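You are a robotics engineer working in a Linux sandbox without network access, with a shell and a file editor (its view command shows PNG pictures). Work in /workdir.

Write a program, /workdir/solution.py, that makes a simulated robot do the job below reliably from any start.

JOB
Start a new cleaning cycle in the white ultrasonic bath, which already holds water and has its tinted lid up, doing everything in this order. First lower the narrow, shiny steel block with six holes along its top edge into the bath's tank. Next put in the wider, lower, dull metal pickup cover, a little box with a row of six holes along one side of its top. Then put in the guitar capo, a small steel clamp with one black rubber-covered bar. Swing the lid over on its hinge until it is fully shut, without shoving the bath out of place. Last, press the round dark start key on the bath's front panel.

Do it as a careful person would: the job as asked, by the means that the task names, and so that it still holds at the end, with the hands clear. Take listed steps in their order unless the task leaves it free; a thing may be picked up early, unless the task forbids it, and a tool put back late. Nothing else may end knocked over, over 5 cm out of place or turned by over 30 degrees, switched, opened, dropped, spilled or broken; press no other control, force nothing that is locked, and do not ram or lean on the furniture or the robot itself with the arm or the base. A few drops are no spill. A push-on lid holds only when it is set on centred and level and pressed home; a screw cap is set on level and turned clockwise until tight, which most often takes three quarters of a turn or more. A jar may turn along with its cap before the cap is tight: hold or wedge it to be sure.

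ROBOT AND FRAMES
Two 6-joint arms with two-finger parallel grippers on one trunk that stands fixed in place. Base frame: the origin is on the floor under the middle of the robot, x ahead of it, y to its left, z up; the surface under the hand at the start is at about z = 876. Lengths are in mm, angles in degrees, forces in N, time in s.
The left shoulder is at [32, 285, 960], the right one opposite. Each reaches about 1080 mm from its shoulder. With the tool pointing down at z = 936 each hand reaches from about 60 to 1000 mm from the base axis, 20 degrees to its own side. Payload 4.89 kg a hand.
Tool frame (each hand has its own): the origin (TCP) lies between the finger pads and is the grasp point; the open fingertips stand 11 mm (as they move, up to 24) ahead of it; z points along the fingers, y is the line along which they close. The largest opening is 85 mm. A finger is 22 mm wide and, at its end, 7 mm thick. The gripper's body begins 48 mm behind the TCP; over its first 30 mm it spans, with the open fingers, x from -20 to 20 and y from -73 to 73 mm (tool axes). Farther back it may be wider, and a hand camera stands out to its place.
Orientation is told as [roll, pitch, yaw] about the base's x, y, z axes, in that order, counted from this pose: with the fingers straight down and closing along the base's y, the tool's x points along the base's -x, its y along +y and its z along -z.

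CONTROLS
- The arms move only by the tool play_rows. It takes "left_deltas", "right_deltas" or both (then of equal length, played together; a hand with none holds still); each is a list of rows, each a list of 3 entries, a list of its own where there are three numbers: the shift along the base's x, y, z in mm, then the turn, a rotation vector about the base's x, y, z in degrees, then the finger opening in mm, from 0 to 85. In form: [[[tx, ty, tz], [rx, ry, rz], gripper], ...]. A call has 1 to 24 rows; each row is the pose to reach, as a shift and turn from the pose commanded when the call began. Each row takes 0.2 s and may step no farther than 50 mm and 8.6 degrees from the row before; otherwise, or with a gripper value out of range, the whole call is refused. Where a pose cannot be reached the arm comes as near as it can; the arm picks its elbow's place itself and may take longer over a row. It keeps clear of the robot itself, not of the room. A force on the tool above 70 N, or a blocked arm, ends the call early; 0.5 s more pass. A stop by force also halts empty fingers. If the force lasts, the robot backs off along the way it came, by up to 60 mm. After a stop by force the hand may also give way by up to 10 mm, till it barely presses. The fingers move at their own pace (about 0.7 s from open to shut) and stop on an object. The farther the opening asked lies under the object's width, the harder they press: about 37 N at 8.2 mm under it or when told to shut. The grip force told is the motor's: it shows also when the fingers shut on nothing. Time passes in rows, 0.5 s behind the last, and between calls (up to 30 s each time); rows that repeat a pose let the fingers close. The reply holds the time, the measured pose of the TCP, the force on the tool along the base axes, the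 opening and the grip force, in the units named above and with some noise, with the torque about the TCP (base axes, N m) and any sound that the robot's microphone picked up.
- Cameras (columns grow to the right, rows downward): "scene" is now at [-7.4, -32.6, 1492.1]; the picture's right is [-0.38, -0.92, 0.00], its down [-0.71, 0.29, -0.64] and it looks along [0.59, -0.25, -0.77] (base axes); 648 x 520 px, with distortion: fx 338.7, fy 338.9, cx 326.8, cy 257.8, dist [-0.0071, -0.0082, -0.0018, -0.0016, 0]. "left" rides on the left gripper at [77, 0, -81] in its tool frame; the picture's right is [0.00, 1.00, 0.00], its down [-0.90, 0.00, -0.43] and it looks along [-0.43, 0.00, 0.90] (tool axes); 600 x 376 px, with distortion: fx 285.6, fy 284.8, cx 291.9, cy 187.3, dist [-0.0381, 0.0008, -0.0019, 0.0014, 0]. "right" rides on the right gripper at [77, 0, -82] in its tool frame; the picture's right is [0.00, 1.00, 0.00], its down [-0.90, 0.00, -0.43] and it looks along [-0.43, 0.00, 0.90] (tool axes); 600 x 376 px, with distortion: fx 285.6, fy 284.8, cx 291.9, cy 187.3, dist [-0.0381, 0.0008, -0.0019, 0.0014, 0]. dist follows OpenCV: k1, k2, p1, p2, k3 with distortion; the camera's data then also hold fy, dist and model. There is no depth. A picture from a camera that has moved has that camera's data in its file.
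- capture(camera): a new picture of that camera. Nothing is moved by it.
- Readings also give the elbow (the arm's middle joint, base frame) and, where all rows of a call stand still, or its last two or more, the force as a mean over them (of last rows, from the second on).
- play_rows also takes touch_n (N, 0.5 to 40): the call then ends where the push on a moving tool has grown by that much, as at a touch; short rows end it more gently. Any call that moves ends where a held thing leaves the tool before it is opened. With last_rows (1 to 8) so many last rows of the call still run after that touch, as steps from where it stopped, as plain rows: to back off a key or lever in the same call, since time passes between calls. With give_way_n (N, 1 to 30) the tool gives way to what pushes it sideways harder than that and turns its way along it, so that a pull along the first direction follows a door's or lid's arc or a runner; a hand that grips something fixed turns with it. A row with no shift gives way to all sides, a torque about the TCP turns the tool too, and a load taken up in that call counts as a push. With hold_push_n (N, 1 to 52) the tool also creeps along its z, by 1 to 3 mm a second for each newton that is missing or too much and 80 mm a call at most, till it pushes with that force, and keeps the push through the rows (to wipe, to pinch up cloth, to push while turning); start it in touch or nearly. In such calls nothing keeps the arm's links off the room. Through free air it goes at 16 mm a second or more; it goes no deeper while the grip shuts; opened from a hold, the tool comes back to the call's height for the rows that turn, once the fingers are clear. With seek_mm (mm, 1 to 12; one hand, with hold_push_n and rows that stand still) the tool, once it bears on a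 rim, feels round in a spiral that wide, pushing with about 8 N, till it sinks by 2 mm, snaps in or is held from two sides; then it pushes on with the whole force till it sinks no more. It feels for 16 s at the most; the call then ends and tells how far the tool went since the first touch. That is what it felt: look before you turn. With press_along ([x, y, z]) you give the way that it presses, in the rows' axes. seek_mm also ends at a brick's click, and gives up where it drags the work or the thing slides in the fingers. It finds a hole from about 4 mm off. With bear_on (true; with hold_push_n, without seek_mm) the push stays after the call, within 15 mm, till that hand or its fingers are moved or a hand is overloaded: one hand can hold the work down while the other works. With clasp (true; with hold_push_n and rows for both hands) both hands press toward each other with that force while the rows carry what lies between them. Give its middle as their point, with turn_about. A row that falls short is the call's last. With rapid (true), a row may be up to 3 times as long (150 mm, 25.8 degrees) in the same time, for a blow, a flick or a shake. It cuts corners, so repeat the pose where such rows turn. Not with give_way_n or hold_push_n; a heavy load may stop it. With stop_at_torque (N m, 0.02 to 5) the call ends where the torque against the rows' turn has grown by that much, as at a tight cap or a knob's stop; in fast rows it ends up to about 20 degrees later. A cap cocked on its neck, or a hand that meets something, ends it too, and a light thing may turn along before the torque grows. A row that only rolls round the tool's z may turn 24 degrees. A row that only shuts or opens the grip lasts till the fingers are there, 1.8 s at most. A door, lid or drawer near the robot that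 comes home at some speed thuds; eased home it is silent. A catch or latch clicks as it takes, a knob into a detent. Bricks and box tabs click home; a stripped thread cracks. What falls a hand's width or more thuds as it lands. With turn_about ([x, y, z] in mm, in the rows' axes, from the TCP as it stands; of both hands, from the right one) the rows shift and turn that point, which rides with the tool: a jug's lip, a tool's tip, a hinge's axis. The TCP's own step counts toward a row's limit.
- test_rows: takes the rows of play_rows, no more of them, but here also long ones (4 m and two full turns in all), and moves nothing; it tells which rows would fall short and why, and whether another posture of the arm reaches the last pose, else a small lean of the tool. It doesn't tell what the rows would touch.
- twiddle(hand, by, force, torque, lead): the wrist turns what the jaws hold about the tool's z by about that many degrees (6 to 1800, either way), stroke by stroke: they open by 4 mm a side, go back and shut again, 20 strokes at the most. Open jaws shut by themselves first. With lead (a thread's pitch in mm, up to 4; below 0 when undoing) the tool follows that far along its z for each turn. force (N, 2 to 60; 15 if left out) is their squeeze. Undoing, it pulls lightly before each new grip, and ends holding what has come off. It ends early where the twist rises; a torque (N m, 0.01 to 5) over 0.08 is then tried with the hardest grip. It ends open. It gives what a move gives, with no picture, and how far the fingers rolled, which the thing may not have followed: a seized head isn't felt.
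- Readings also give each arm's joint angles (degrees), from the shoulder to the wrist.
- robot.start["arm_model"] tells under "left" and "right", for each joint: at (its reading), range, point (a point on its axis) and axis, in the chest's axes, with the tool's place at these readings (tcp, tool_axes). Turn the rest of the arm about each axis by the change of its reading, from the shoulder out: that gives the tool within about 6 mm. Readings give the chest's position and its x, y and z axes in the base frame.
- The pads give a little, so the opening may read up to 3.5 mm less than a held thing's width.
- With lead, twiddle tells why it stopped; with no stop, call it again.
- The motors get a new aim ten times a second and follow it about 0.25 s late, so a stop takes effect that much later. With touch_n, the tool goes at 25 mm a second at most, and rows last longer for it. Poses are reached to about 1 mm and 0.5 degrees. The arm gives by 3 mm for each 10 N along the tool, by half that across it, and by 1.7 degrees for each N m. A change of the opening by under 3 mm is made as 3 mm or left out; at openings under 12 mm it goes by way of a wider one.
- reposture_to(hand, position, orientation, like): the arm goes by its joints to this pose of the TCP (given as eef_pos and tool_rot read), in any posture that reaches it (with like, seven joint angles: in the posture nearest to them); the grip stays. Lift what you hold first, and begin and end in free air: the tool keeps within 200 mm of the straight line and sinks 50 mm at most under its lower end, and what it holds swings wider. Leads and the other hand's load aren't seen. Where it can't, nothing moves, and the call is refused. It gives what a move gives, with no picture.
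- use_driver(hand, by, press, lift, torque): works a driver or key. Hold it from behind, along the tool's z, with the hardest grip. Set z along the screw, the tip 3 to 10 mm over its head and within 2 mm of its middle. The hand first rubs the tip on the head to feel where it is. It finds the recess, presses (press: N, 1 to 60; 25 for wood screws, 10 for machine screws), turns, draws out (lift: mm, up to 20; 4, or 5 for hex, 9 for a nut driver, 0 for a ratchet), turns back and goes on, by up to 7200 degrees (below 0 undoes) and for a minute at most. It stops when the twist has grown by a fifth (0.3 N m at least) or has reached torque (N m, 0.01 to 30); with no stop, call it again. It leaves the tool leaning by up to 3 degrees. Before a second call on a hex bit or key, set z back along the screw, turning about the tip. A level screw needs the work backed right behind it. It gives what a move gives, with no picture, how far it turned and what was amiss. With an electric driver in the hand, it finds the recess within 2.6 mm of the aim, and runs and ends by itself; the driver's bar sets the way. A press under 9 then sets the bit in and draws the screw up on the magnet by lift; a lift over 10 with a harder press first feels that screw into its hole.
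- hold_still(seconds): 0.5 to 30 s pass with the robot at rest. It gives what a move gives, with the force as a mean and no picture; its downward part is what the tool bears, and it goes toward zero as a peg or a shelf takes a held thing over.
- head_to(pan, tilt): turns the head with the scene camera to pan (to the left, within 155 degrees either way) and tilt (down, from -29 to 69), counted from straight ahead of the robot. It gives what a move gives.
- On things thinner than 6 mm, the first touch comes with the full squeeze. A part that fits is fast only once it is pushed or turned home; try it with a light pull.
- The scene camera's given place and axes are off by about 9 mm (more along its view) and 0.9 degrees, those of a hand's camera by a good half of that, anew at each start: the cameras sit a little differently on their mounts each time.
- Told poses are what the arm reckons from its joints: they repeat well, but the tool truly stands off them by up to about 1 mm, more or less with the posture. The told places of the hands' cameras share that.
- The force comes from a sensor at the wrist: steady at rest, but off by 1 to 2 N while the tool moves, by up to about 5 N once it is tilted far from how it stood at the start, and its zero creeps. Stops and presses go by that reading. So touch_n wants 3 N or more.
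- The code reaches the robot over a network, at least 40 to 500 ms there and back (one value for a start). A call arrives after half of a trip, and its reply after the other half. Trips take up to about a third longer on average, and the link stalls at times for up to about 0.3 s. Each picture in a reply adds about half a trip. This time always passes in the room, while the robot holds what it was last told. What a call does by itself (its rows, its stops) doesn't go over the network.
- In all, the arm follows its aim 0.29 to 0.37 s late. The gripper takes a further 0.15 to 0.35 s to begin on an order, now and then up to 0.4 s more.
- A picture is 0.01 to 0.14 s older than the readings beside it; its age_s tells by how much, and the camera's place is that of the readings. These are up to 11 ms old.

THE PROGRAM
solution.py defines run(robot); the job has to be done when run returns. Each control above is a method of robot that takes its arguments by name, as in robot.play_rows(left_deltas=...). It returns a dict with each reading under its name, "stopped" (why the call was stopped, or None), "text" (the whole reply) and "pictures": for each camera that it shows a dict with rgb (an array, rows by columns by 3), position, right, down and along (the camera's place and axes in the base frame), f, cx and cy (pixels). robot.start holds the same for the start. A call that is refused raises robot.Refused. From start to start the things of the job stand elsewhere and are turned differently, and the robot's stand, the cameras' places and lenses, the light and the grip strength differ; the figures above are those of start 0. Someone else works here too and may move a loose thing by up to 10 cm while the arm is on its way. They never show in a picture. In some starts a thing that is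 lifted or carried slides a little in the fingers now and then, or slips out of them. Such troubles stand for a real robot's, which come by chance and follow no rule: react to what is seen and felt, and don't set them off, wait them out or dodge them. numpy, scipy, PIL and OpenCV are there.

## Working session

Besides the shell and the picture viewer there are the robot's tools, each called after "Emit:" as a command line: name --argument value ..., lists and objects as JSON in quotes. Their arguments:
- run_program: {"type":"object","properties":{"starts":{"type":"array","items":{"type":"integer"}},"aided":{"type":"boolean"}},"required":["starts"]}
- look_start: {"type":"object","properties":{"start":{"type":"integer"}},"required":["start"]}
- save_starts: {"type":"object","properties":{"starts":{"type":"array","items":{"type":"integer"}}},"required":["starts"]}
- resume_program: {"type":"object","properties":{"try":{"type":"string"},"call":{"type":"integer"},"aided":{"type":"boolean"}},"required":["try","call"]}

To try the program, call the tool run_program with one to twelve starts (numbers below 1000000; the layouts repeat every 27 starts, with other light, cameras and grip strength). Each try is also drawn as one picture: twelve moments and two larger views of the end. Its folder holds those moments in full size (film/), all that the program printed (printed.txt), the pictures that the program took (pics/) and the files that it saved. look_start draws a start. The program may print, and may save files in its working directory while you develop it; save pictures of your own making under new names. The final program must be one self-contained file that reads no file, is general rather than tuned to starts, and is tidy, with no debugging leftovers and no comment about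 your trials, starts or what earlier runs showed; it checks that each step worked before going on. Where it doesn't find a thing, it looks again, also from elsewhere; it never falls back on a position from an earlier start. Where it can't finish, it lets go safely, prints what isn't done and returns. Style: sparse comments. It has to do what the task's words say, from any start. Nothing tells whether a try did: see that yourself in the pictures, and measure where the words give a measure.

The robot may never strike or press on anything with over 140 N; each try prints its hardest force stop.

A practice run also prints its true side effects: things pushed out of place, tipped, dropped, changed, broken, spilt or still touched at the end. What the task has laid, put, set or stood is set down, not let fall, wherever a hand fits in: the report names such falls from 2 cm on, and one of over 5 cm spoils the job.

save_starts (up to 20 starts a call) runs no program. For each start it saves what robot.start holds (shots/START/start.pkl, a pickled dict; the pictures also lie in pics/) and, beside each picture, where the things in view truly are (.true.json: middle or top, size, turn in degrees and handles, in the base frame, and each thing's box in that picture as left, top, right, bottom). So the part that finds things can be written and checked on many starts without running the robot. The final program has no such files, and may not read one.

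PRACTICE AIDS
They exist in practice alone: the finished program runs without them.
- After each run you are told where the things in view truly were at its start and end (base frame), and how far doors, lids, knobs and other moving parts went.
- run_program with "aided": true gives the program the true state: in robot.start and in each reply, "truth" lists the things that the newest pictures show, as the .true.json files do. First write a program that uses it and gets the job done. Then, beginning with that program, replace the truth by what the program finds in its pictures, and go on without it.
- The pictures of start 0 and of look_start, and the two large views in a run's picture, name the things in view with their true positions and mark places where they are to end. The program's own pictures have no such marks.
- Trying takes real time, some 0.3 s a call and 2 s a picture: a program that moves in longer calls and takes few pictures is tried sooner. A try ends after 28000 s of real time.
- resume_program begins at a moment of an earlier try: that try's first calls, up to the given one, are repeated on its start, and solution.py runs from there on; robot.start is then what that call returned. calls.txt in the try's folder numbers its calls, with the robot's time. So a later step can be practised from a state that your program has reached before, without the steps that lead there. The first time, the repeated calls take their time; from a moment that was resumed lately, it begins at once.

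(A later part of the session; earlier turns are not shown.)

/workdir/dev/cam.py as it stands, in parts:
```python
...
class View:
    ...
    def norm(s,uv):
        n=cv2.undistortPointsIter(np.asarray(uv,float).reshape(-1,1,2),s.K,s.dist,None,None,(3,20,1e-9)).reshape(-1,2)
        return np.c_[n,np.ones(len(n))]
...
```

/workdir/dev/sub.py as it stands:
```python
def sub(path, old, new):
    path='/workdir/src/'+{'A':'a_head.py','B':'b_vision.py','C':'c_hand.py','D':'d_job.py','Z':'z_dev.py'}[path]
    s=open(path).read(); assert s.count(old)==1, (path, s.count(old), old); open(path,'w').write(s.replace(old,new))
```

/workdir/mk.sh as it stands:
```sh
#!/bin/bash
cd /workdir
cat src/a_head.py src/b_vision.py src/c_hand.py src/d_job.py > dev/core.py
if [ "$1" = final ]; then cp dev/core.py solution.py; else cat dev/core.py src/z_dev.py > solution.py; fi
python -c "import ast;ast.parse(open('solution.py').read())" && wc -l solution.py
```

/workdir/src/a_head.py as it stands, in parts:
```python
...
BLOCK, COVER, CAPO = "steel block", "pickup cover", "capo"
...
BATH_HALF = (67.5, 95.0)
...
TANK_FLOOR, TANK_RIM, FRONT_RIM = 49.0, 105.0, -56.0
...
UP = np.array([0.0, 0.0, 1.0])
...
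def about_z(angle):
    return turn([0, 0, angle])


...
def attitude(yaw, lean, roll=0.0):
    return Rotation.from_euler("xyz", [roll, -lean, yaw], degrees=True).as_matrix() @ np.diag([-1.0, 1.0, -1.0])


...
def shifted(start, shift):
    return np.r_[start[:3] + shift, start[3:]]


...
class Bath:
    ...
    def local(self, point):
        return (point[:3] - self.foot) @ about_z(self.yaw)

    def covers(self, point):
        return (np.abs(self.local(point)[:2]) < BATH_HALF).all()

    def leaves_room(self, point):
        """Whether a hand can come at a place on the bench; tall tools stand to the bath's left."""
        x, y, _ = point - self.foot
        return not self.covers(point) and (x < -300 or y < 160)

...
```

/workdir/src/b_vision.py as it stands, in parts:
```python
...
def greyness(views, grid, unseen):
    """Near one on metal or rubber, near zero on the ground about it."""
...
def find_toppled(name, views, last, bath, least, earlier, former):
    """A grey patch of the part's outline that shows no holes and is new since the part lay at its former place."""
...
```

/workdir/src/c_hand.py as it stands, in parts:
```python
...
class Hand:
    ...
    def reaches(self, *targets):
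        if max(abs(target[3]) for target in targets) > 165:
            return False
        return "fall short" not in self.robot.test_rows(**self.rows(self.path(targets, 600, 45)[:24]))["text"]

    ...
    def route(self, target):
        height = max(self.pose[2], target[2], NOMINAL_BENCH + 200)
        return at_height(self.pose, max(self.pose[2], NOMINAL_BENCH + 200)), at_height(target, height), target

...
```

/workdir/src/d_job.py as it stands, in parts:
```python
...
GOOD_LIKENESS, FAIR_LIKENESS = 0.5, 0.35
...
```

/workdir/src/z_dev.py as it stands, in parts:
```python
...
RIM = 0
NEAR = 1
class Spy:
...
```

```bash
cd /workdir/dev; cat > e1.py <<'E'
from sub import sub
sub('A','''    def leaves_room(self, point):
        """Whether a hand can come at a place on the bench; tall tools stand to the bath's left."""
        x, y, _ = point - self.foot
        return not self.covers(point) and (x < -300 or y < 160)
''','''    def leaves_room(self, point):
        """Whether a hand can come at a place on the bench; tall tools stand to the bath's left."""
        x, y, _ = point - self.foot
        return not self.covers(point) and (x < -300 or y < 140)

    def clears_forearm(self, target):
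        x, y, _ = target[:3] - 300 * attitude(*target[3:])[:, 2] - self.foot
        return x < -330 or y < 75
''')
sub('D','''            if room > 2.5 and headroom > 6 and failures < 2:
''','''            if room > 2.5 and headroom > 6 and failures < 2 and self.bath.clears_forearm(target):
''')
sub('D','''            if room > 4.5 and headroom > 8 and hand.reaches(*hand.route(start), shifted(start, shift)):
''','''            free = room > 4.5 and headroom > 8 and self.bath.clears_forearm(start)
            if free and hand.reaches(*hand.route(start), shifted(start, shift)):
''')
sub('D','''GOOD_LIKENESS, FAIR_LIKENESS = 0.5, 0.35
''','')
sub('D','''        self.before_grasp, self.dropped, self.toppled = {}, {}, {}
''','''        self.before_grasp, self.dropped, self.toppled = {}, {}, set()
''')
sub('D','''            if len(views) > 1 and (np.abs(self.bath.local(last)[:2] - [FRONT_RIM, 0]) < [50, 70]).all():
''','''            if len(views) > 1 and (np.abs(self.bath.local(last) - [FRONT_RIM, 0, TANK_RIM + 30]) < [50, 70, 70]).all():
''')
sub('D','''find_toppled(name, views, last, self.bath, self.toppled[name], self.lane_views + earlier, former)''',
'''find_toppled(name, views, last, self.bath, self.lane_views + earlier, former)''')
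sub('D','''                self.toppled[name] = GOOD_LIKENESS
''','''                self.toppled.add(name)
''')
sub('D','''        if name in self.toppled:
            self.toppled[name] = FAIR_LIKENESS
''','')
sub('B','''def find_toppled(name, views, last, bath, least, earlier, former):''','''def find_toppled(name, views, last, bath, earlier, former):''')
sub('B','''        grey = greyness(views, grid + z * UP, 0.5)
        old = greyness(earlier, grid + z * UP, 0.0) * (np.linalg.norm(grid - former, axis=2) > 50)
        new, scores = grey - old, []
''','''        in_front = (grid - bath.foot) @ about_z(bath.yaw)[:, 0] < -BATH_HALF[0] - 2
        grey = greyness(views, grid + z * UP, 0.5) * in_front
        old = greyness(earlier, grid + z * UP, 0.0) * (np.linalg.norm(grid - former, axis=2) > 50)
        new, around, scores = grey - old, np.clip(grey - old / 2, 0, 1), []
''')
sub('B','''cv2.filter2D(grey, -1, zone / zone.sum())''','''cv2.filter2D(around, -1, zone / zone.sum())''')
sub('B','''(best > least))):''','''(best > 0.48) & in_front)):''')
E
python e1.py; cd ..; ./mk.sh; grep -n "toppled" src/d_job.py
```

```text
1368 solution.py
24:        self.before_grasp, self.dropped, self.toppled = {}, {}, set()
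138:            if not part and name in self.toppled:
139:                part = find_toppled(name, views, last, self.bath, self.lane_views + earlier, former)
150:            if count == 3 and name in self.dropped and name not in self.toppled:
151:                self.toppled.add(name)
198:        if not (part.toppled or part.on_rim):
```

```bash
cd /workdir/dev; cat > e2.py <<'E'
from sub import sub
sub('Z','''yaw = self.rng.choice([0, 0, 0, 60, -60]); x = self.rng.uniform(-125, -106) + 18 * abs(np.sin(np.radians(yaw))); y = self.rng.uniform(-70, 55)''',
'''yaw = 0; x = self.rng.uniform(-135, -68); y = {BLOCK: 18, COVER: -5, CAPO: 3}[held.part.name]''')
E
python e2.py; cd ..; ./mk.sh; cat dev/slips.py
```

```text
1368 solution.py
import sys,re,glob,os,numpy as np
f=lambda s:[float(x) for x in re.findall(r'-?\d+\.?\d*',s)]
for run in sorted(sum([glob.glob('/workdir/runs/'+a) for a in sys.argv[1:]],[])):
    print('==',run[-12:]); T={}; prev=nm=None
    for l in open(run+'/trace.txt'):
        l=l.rstrip(); o=None
        if l.startswith('      TRUE '): T[l.split()[1]]=f(l)
        def loc(p):
            q=T['ultrasonic']; a=np.radians(q[3]+90); d=np.subtract(p[:2],q[:2]); return f"({d@[np.cos(a),np.sin(a)]:.0f},{d@[-np.sin(a),np.cos(a)]:.0f},{p[2]-876:.0f})"
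        if 'FORCED' in l: o=l; nm={'steel':'tremolo'}.get(l.split()[3],l.split()[3])
        if nm and (l.startswith('    drag_clear') or l.startswith('    plan (')): t=T[nm]; o=f"  {l.split()[0]} {l.split()[1] if 'drag' in l else ''} true {loc(t)} y{t[3]:.0f} t{t[4]:.0f}"
        if l.startswith('    plan None') and nm: t=T[nm]; o=f"  noplan true {loc(t)} y{t[3]:.0f} t{t[4]:.0f}"
        if l.startswith('    changed_share') and float(l.split()[1])>0.055: nm=None
        if 'TROUBLE' in l and 'slipped' not in l or 'ODD' in l: o=l[:110]
        m=re.match(r'    (find_on_rim|find_toppled) \((\w+)',l)
        if m:
            t=T.get({'steel':'tremolo'}.get(m[2],m[2])); o=f"  {m[1]} {loc(f(l))} {f(l)[5]:.0f} true {loc(t)} t{t[4]:.0f}"
            if prev and prev[:12]==o[:12]: prev=o; continue
        if o and o!=prev: print(o); prev=o
    print('  end',*[k[:4]+loc(T[k])+f"t{T[k][4]:.0f}" for k in ('tremolo','pickup','capo') if k in T], open(run+'/printed.txt').read().strip().split('\n')[-1][:40])
```

Emit:
run_program --starts '[554,555,556,557,558,559]' --aided true

```text
start 554: the program ran to its end; ended at 579 s after 338 calls; force stops 0; side effects: none; picture: runs/037_start554/film.png
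truly, at the start (base frame, mm): tremolo block middle [336.0, -79.0, 894.0], turned 162.0 degrees; ultrasonic bath middle [910.0, 90.0, 929.0], turned -90.0 degrees; pickup cover middle [264.0, 278.0, 885.0], turned -114.0 degrees; capo middle [624.0, -843.0, 885.0], turned -90.0 degrees; bath lid middle [962.0, 90.0, 1052.0], turned to 75.0 degrees (shut 0.0, open 100.0); start key middle [842.0, 40.0, 902.0], slid to -0.0 (shut 0.0, open 2.0)
truly, at the end (base frame, mm): tremolo block middle [916.0, 141.0, 943.0], turned -180.0 degrees; ultrasonic bath middle [910.0, 90.0, 929.0], turned -90.0 degrees; bath lid middle [908.0, 90.0, 986.0], turned to -0.0 degrees (shut 0.0, open 100.0); start key middle [842.0, 40.0, 902.0], slid to -0.0 (shut 0.0, open 2.0); felt rubbing block middle [520.0, -610.0, 891.0], turned -10.0 degrees; press ram middle [670.0, 400.0, 1012.0], slid to 0.0 (shut 0.0, open 24.0); press lever middle [734.0, 368.0, 1142.0], turned to -0.0 degrees (shut 0.0, open 110.0)
truly, parts that move: bath lid turns from 0 (shut) to 100 (open) degrees: 75 at the start, -0 to 75 on the way, -0 at the end; start key slides from 0 (shut) to 2 (open) mm: -0 at the start, -0 to 1.5 on the way, -0 at the end; fourth tuning key turns from 0 (shut) to 360 (open) degrees: -0 at the start, -0 to -0 on the way, -0 at the end; fifth tuning key turns from 0 (shut) to 360 (open) degrees: -0 at the start, -0 to -0 on the way, -0 at the end; sixth tuning key turns from 0 (shut) to 360 (open) degrees: -0 at the start, -0 to -0 on the way, -0 at the end; third tuning key turns from 0 (shut) to 360 (open) degrees: 0 at the start, 0 to 0 on the way, 0 at the end; second tuning key turns from 0 (shut) to 360 (open) degrees: 0 at the start, 0 to 0 on the way, 0 at the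 end; first tuning key turns from 0 (shut) to 360 (open) degrees: 0 at the start, 0 to 0 on the way, 0 at the end
Trouble: the steel block slipped out of the fingers.
Trouble: the pickup cover slipped out of the fingers.
Trouble: the capo slipped out of the fingers.
Done.

start 555: the program ran to its end; ended at 552 s after 356 calls; force stops 0; side effects: none; picture: runs/037_start555/film.png
truly, at the start (base frame, mm): tremolo block middle [301.0, -56.0, 894.0], turned 103.0 degrees; ultrasonic bath middle [947.0, 78.0, 929.0], turned -92.0 degrees; pickup cover middle [410.0, 332.0, 885.0], turned -43.0 degrees; capo middle [534.0, -720.0, 885.0], turned 172.0 degrees; bath lid middle [999.0, 76.0, 1052.0], turned to 74.8 degrees (shut 0.0, open 100.0); start key middle [877.0, 30.0, 902.0], slid to -0.0 (shut 0.0, open 2.0); guitar neck middle [630.0, -207.0, 891.0], turned 90.0 degrees
truly, at the end (base frame, mm): ultrasonic bath middle [948.0, 78.0, 929.0], turned -92.0 degrees; bath lid middle [946.0, 78.0, 986.0], turned to -0.0 degrees (shut 0.0, open 100.0); start key middle [878.0, 30.0, 902.0], slid to -0.0 (shut 0.0, open 2.0); felt rubbing block middle [570.0, -610.0, 891.0], turned -10.0 degrees
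truly, parts that move: bath lid turns from 0 (shut) to 100 (open) degrees: 74.8 at the start, -0 to 74.8 on the way, -0 at the end; start key slides from 0 (shut) to 2 (open) mm: -0 at the start, -0 to 1.5 on the way, -0 at the end; capo jaw turns from 10 (shut) to -8 (open) degrees: -0 at the start, -0 to 0.1 on the way, 0.1 at the end; fourth tuning key turns from 0 (shut) to 360 (open) degrees: -0 at the start, -0 to -0 on the way, -0 at the end; fifth tuning key turns from 0 (shut) to 360 (open) degrees: -0 at the start, -0 to -0 on the way, -0 at the end; sixth tuning key turns from 0 (shut) to 360 (open) degrees: -0 at the start, -0 to -0 on the way, -0 at the end; third tuning key turns from 0 (shut) to 360 (open) degrees: 0 at the start, 0 to 0 on the way, 0 at the end; second tuning key turns from 0 (shut) to 360 (open) degrees: 0 at the start, 0 to 0 on the way, 0 at the end
Trouble: the steel block slipped out of the fingers.
Trouble: the pickup cover slipped out of the fingers.
Trouble: the capo slipped out of the fingers.
Done.

start 556: the program ran to its end; ended at 335 s after 235 calls; force stops 0; side effects: trem block was dropped, not set down; tremolo block was let fall 10 cm into its place; picture: runs/037_start556/film.png
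truly, at the start (base frame, mm): tremolo block middle [400.0, 134.0, 894.0], turned 140.0 degrees; ultrasonic bath middle [910.0, 140.0, 929.0], turned -90.0 degrees; pickup cover middle [317.0, -30.0, 885.0], turned 81.0 degrees; capo middle [555.0, -653.0, 885.0], turned -175.0 degrees; bath lid middle [962.0, 140.0, 1052.0], turned to 75.0 degrees (shut 0.0, open 100.0); start key middle [842.0, 90.0, 902.0], slid to -0.0 (shut 0.0, open 2.0); guitar neck middle [580.0, -157.0, 891.0], turned 90.0 degrees; fourth tuning key middle [527.0, 120.0, 886.0], turned to -0.0 degrees (shut 0.0, open 360.0); solder spool middle [703.0, -228.0, 890.0], turned -130.0 degrees; oiling tin middle [540.0, 250.0, 882.0], turned -90.0 degrees; fifth tuning key middle [527.0, 84.0, 886.0], turned to -0.0 degrees (shut 0.0, open 360.0); jack soldering jig middle [700.0, -120.0, 891.0], turned -80.0 degrees; press lever middle [734.0, 418.0, 1142.0], turned to -0.0 degrees (shut 0.0, open 110.0); sixth tuning key middle [527.0, 48.0, 886.0], turned to -0.0 degrees (shut 0.0, open 360.0); soldering iron middle [805.0, -320.0, 918.0], turned 0.0 degrees; third tuning key middle [633.0, 120.0, 886.0], turned to 0.0 degrees (shut 0.0, open 360.0)
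truly, at the end (base frame, mm): tremolo block middle [824.0, 236.0, 909.0], turned 179.0 degrees; ultrasonic bath middle [910.0, 140.0, 929.0], turned -90.0 degrees; pickup cover middle [317.0, -30.0, 885.0], turned 81.0 degrees; capo middle [555.0, -653.0, 885.0], turned -175.0 degrees; bath lid middle [962.0, 140.0, 1052.0], turned to 74.9 degrees (shut 0.0, open 100.0); bench brush middle [722.0, -920.0, 929.0], turned -84.0 degrees; red tape roll middle [797.0, -835.0, 947.0], turned to -0.0 degrees (shut 0.0, open 360.0); green tape roll middle [795.0, -811.0, 947.0], turned to -0.0 degrees (shut 0.0, open 360.0); worn abrasive pad middle [834.0, -915.0, 958.0]; yellow tape roll middle [793.0, -787.0, 947.0], turned to -0.0 degrees (shut 0.0, open 360.0); abrasive pad middle [835.0, -913.0, 952.0], turned -85.0 degrees; abrasive pad middle [834.0, -913.0, 946.0], turned -86.0 degrees; tape dispenser middle [767.0, -813.0, 932.0], turned -85.0 degrees; abrasive pad middle [834.0, -912.0, 941.0], turned -86.0 degrees; vape pen middle [661.0, -770.0, 931.0], turned -85.0 degrees; abrasive pad middle [834.0, -912.0, 935.0], turned -83.0 degrees
truly, parts that move: bath lid turns from 0 (shut) to 100 (open) degrees: 75 at the start, 74.9 to 75 on the way, 74.9 at the end; start key slides from 0 (shut) to 2 (open) mm: -0 at the start, -0 to -0 on the way, -0 at the end; fourth tuning key turns from 0 (shut) to 360 (open) degrees: -0 at the start, -0 to -0 on the way, -0 at the end; fifth tuning key turns from 0 (shut) to 360 (open) degrees: -0 at the start, -0 to -0 on the way, -0 at the end; press lever turns from 0 (shut) to 110 (open) degrees: -0 at the start, -0 to -0 on the way, -0 at the end; sixth tuning key turns from 0 (shut) to 360 (open) degrees: -0 at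 the start, -0 to -0 on the way, -0 at the end; third tuning key turns from 0 (shut) to 360 (open) degrees: 0 at the start, 0 to 0 on the way, 0 at the end; second tuning key turns from 0 (shut) to 360 (open) degrees: 0 at the start, 0 to 0 on the way, 0 at the end
Trouble: the steel block slipped out of the fingers.
Trouble: the steel block is not to be seen.
lost steel block

start 557: the program ran to its end; ended at 737 s after 519 calls; force stops 0; side effects: none; picture: runs/037_start557/film.png
truly, at the start (base frame, mm): tremolo block middle [281.0, -77.0, 894.0], turned 138.0 degrees; ultrasonic bath middle [910.0, 40.0, 929.0], turned -90.0 degrees; pickup cover middle [371.0, 139.0, 885.0], turned 70.0 degrees; capo middle [507.0, -749.0, 885.0], turned 170.0 degrees; bath lid middle [962.0, 40.0, 1052.0], turned to 75.0 degrees (shut 0.0, open 100.0); start key middle [842.0, -10.0, 902.0], slid to -0.0 (shut 0.0, open 2.0); press lever middle [734.0, 318.0, 1142.0], turned to -0.0 degrees (shut 0.0, open 110.0); oiling tin middle [540.0, 150.0, 882.0], turned -90.0 degrees; fourth tuning key middle [527.0, 20.0, 886.0], turned to -0.0 degrees (shut 0.0, open 360.0)
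truly, at the end (base frame, mm): ultrasonic bath middle [910.0, 40.0, 929.0], turned -90.0 degrees; bath lid middle [908.0, 40.0, 986.0], turned to -0.0 degrees (shut 0.0, open 100.0); start key middle [842.0, -10.0, 902.0], slid to -0.0 (shut 0.0, open 2.0); felt rubbing block middle [520.0, -660.0, 891.0], turned -10.0 degrees; press ram middle [670.0, 350.0, 1012.0], slid to 0.0 (shut 0.0, open 24.0)
truly, parts that move: bath lid turns from 0 (shut) to 100 (open) degrees: 75 at the start, -0 to 75 on the way, -0 at the end; start key slides from 0 (shut) to 2 (open) mm: -0 at the start, -0 to 1.5 on the way, -0 at the end; press lever turns from 0 (shut) to 110 (open) degrees: -0 at the start, -0 to -0 on the way, -0 at the end; fourth tuning key turns from 0 (shut) to 360 (open) degrees: -0 at the start, -0 to -0 on the way, -0 at the end; capo jaw turns from 10 (shut) to -8 (open) degrees: -0 at the start, -0.8 to -0 on the way, -0.5 at the end; fifth tuning key turns from 0 (shut) to 360 (open) degrees: -0 at the start, -0 to -0 on the way, -0 at the end; sixth tuning key turns from 0 (shut) to 360 (open) degrees: -0 at the start, -0 to -0 on the way, 0 at the end; third tuning key turns from 0 (shut) to 360 (open) degrees: 0 at the start, -61 to 0 on the way, -61 at the end
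Trouble: the steel block slipped out of the fingers.
Trouble: the steel block is not where it was.
Trouble: the steel block is not where it was.
Trouble: the fingers met something beside the steel block.
Trouble: the fingers met something beside the steel block.
Trouble: the steel block slipped out of the fingers.
Trouble: the grip on the pickup cover missed.
Trouble: the pickup cover slipped out of the fingers.
Trouble: the capo slipped out of the fingers.
Done.

start 558: the program ran to its end; ended at 691 s after 451 calls; force stops 0; side effects: capo was dropped, not set down; capo was let fall 8 cm into its place; picture: runs/037_start558/film.png
truly, at the start (base frame, mm): tremolo block middle [278.0, 31.0, 894.0], turned 121.0 degrees; ultrasonic bath middle [910.0, 40.0, 929.0], turned -90.0 degrees; pickup cover middle [365.0, -196.0, 885.0], turned 50.0 degrees; capo middle [496.0, -747.0, 885.0], turned -161.0 degrees; bath lid middle [962.0, 40.0, 1052.0], turned to 75.0 degrees (shut 0.0, open 100.0); start key middle [842.0, -10.0, 902.0], slid to -0.0 (shut 0.0, open 2.0); press lever middle [734.0, 318.0, 1142.0], turned to -0.0 degrees (shut 0.0, open 110.0); press ram middle [670.0, 350.0, 1012.0], slid to 0.0 (shut 0.0, open 24.0); oiling tin middle [540.0, 150.0, 882.0], turned -90.0 degrees; fourth tuning key middle [527.0, 20.0, 886.0], turned to -0.0 degrees (shut 0.0, open 360.0); fifth tuning key middle [527.0, -16.0, 886.0], turned to -0.0 degrees (shut 0.0, open 360.0); fret middle [680.0, 200.0, 900.0], slid to 0.0 (shut 0.0, open 2.0); guitar neck middle [580.0, -257.0, 891.0], turned 90.0 degrees; fretting test block middle [680.0, 200.0, 888.0], turned -90.0 degrees; sixth tuning key middle [527.0, -52.0, 886.0], turned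 to -0.0 degrees (shut 0.0, open 360.0); third tuning key middle [633.0, 20.0, 886.0], turned to 0.0 degrees (shut 0.0, open 360.0)
truly, at the end (base frame, mm): ultrasonic bath middle [910.0, 40.0, 929.0], turned -90.0 degrees; capo middle [657.0, -45.0, 890.0], turned -145.0 degrees; bath lid middle [962.0, 40.0, 1052.0], turned to 74.6 degrees (shut 0.0, open 100.0); start key middle [842.0, -10.0, 902.0], slid to -0.0 (shut 0.0, open 2.0); vape pen middle [661.0, -870.0, 931.0], turned -85.0 degrees; bench brush middle [722.0, -1020.0, 929.0], turned -84.0 degrees; earbud middle [600.0, -955.0, 886.0], turned -90.0 degrees; guitar pick middle [604.0, -977.0, 880.0], turned -90.0 degrees; tape dispenser middle [767.0, -913.0, 932.0], turned -85.0 degrees; sanding block middle [682.0, -1043.0, 906.0], turned -83.0 degrees; red tape roll middle [797.0, -935.0, 947.0], turned to -0.0 degrees (shut 0.0, open 360.0); green tape roll middle [795.0, -911.0, 947.0], turned to -0.0 degrees (shut 0.0, open 360.0); yellow tape roll middle [793.0, -887.0, 947.0], turned to -0.0 degrees (shut 0.0, open 360.0); nut file middle [647.0, -1025.0, 882.0], turned -80.0 degrees; truss rod wrench middle [613.0, -846.0, 885.0], turned 177.0 degrees; nut file middle [646.0, -1027.0, 881.0], turned -82.0 degrees
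truly, parts that move: bath lid turns from 0 (shut) to 100 (open) degrees: 75 at the start, 74.6 to 75 on the way, 74.6 at the end; start key slides from 0 (shut) to 2 (open) mm: -0 at the start, -0 to -0 on the way, -0 at the end; press lever turns from 0 (shut) to 110 (open) degrees: -0 at the start, -0 to -0 on the way, -0 at the end; press ram slides from 0 (shut) to 24 (open) mm: 0 at the start, 0 to 0 on the way, 0 at the end; fourth tuning key turns from 0 (shut) to 360 (open) degrees: -0 at the start, -0 to -0 on the way, -0 at the end; fifth tuning key turns from 0 (shut) to 360 (open) degrees: -0 at the start, -0 to -0 on the way, -0 at the end; fret slides from 0 (shut) to 2 (open) mm: 0 at the start, 0 to 0 on the way, 0 at the end; sixth tuning key turns from 0 (shut) to 360 (open) degrees: -0 at the start, -0 to -0 on the way, -0 at the end
Trouble: the steel block slipped out of the fingers.
Trouble: the pickup cover slipped out of the fingers.
Trouble: the capo slipped out of the fingers.
Trouble: the capo is not to be seen.
lost capo

start 559: the program ran to its end; ended at 405 s after 260 calls; force stops 0; side effects: trem block was dropped, not set down; tremolo block was let fall 10 cm into its place; picture: runs/037_start559/film.png
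truly, at the start (base frame, mm): tremolo block middle [335.0, 20.0, 894.0], turned 82.0 degrees; ultrasonic bath middle [910.0, -10.0, 929.0], turned -90.0 degrees; pickup cover middle [338.0, -111.0, 885.0], turned 168.0 degrees; capo middle [624.0, -943.0, 885.0], turned -90.0 degrees; bath lid middle [962.0, -10.0, 1052.0], turned to 75.0 degrees (shut 0.0, open 100.0); start key middle [842.0, -60.0, 902.0], slid to -0.0 (shut 0.0, open 2.0); sixth tuning key middle [527.0, -102.0, 886.0], turned to -0.0 degrees (shut 0.0, open 360.0); fifth tuning key middle [527.0, -66.0, 886.0], turned to -0.0 degrees (shut 0.0, open 360.0); guitar neck middle [580.0, -307.0, 891.0], turned 90.0 degrees; press lever middle [734.0, 268.0, 1142.0], turned to -0.0 degrees (shut 0.0, open 110.0); oiling tin middle [540.0, 100.0, 882.0], turned -90.0 degrees; fourth tuning key middle [527.0, -30.0, 886.0], turned to -0.0 degrees (shut 0.0, open 360.0); first tuning key middle [633.0, -102.0, 886.0], turned to 0.0 degrees (shut 0.0, open 360.0)
truly, at the end (base frame, mm): tremolo block middle [809.0, 132.0, 883.0], turned -83.0 degrees; ultrasonic bath middle [910.0, -10.0, 929.0], turned -90.0 degrees; pickup cover middle [338.0, -111.0, 885.0], turned 168.0 degrees; capo middle [624.0, -943.0, 885.0], turned -90.0 degrees; bath lid middle [962.0, -10.0, 1052.0], turned to 75.0 degrees (shut 0.0, open 100.0); vape pen middle [661.0, -920.0, 931.0], turned -85.0 degrees; capo jaw middle [625.0, -937.0, 885.0], turned to -0.0 degrees (shut 10.0, open -8.0); earbud middle [600.0, -1005.0, 886.0], turned -90.0 degrees; truss rod wrench middle [613.0, -896.0, 885.0], turned 177.0 degrees; tape dispenser middle [767.0, -963.0, 932.0], turned -85.0 degrees; bench brush middle [722.0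, -1070.0, 929.0], turned -84.0 degrees; yellow tape roll middle [793.0, -937.0, 947.0], turned to -0.0 degrees (shut 0.0, open 360.0); green tape roll middle [795.0, -961.0, 947.0], turned to -0.0 degrees (shut 0.0, open 360.0); guitar pick middle [604.0, -1027.0, 880.0], turned -90.0 degrees; red tape roll middle [797.0, -985.0, 947.0], turned to -0.0 degrees (shut 0.0, open 360.0); sanding block middle [682.0, -1093.0, 906.0], turned -83.0 degrees
truly, parts that move: bath lid turns from 0 (shut) to 100 (open) degrees: 75 at the start, 75 to 75 on the way, 75 at the end; start key slides from 0 (shut) to 2 (open) mm: -0 at the start, -0 to -0 on the way, -0 at the end; sixth tuning key turns from 0 (shut) to 360 (open) degrees: -0 at the start, -0 to -0 on the way, -0 at the end; fifth tuning key turns from 0 (shut) to 360 (open) degrees: -0 at the start, -0 to -0 on the way, -0 at the end; press lever turns from 0 (shut) to 110 (open) degrees: -0 at the start, -0 to -0 on the way, -0 at the end; fourth tuning key turns from 0 (shut) to 360 (open) degrees: -0 at the start, -0 to -0 on the way, -0 at the end; first tuning key turns from 0 (shut) to 360 (open) degrees: 0 at the start, 0 to 0 on the way, 0 at the end; press ram slides from 0 (shut) to 24 (open) mm: 0 at the start, 0 to 0 on the way, 0 at the end
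Trouble: the steel block slipped out of the fingers.
Trouble: the steel block is not to be seen.
lost steel block
```

```bash
cd /workdir; python dev/slips.py '037*'
```

```text
== 037_start554
FORCED NEAR DROP steel block -107 18 0
  plan  true (-109,18,18) y177 t0
FORCED NEAR DROP pickup cover -97 -5 0
  noplan true (-135,60,9) y-76 t0
  plan  true (-135,60,9) y-76 t0
  plan  true (-520,-90,9) y-45 t0
FORCED NEAR DROP capo -104 3 0
  noplan true (-99,-124,5) y-142 t0
  plan  true (-99,-124,5) y-142 t0
  plan  true (-526,-87,5) y-131 t0
  end trem(6,51,67)t0 pick(1,-48,58)t0 capo(-1,11,54)t0 Done.
== 037_start555
FORCED NEAR DROP steel block -71 18 0
  find_toppled (-270,69,-1) 14 true (-276,69,7) t90
  plan  true (-276,69,7) y111 t90
FORCED NEAR DROP pickup cover -85 -5 0
  find_toppled (-187,-33,-1) 38 true (-188,-33,9) t180
  plan  true (-188,-33,9) y-156 t180
FORCED NEAR DROP capo -120 3 0
  plan  true (-135,18,5) y-167 t0
  end trem(0,45,56)t90 pick(-1,-46,58)t180 capo(6,7,59)t18 Done.
== 037_start556
FORCED NEAR DROP steel block -119 18 0
!!! TROUBLE the steel block is not to be seen
  find_toppled (-87,94,-1) 36 true (-86,96,33) t90
!!! TROUBLE the steel block is not to be seen
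  end trem(-86,96,33)t90 pick(-593,-170,9)t0 capo(-355,-793,9)t0 lost steel block
== 037_start557
FORCED NEAR DROP steel block -95 18 0
  plan  true (-296,34,15) y139 t120
!!! TROUBLE the steel block is not where it was
  plan  true (-296,34,15) y139 t120
!!! TROUBLE the steel block is not where it was
  noplan true (-296,34,15) y139 t120
  plan  true (-296,34,15) y139 t120
!!! TROUBLE the fingers met something beside the steel block
  noplan true (-295,34,15) y139 t120
  plan  true (-295,34,15) y139 t120
!!! TROUBLE the fingers met something beside the steel block
  noplan true (-295,34,15) y139 t120
  plan  true (-295,34,15) y139 t120
  find_toppled (-459,-76,-1) 36 true (-458,-74,7) t90
  plan  true (-458,-74,7) y-36 t90
!!! TROUBLE the grip on the pickup cover missed
FORCED NEAR DROP pickup cover -103 -5 0
  plan  true (-129,-6,9) y2 t0
FORCED NEAR DROP capo -105 3 0
  plan  true (-125,-26,5) y-179 t0
  end trem(-1,45,56)t90 pick(2,-48,58)t0 capo(6,6,58)t17 Done.
== 037_start558
FORCED NEAR DROP steel block -79 18 0
  find_toppled (-161,-7,-0) 36 true (-163,-6,7) t90
  plan  true (-163,-6,7) y163 t90
FORCED NEAR DROP pickup cover -98 -5 0
  plan  true (-143,-65,9) y-153 t0
FORCED NEAR DROP capo -73 3 0
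!!! TROUBLE the capo is not to be seen
  find_toppled (-225,130,-0) 10 true (-253,-85,14) t165
!!! TROUBLE the capo is not to be seen
  end trem(-2,43,56)t90 pick(3,-45,58)t0 capo(-253,-85,14)t165 lost capo
== 037_start559
FORCED NEAR DROP steel block -119 18 0
  find_toppled (-99,101,-0) 14 true (-101,142,7) t90
!!! TROUBLE the steel block is not to be seen
  end trem(-101,142,7)t90 pick(-572,-101,9)t0 capo(-286,-933,9)t0 lost steel block
```

```bash
cd /workdir; sed -i 's/^NEAR = 1/NEAR = 0/' src/z_dev.py; ./mk.sh final; awk 'length>120' solution.py; python -m pyflakes solution.py 2>&1 | head; grep -c "Spy" solution.py; cp solution.py dev/solution_038.py; mkdir -p dev/src_038; cp src/*.py dev/src_038/
```

```text
1249 solution.py
python3.13: No module named pyflakes
0
```

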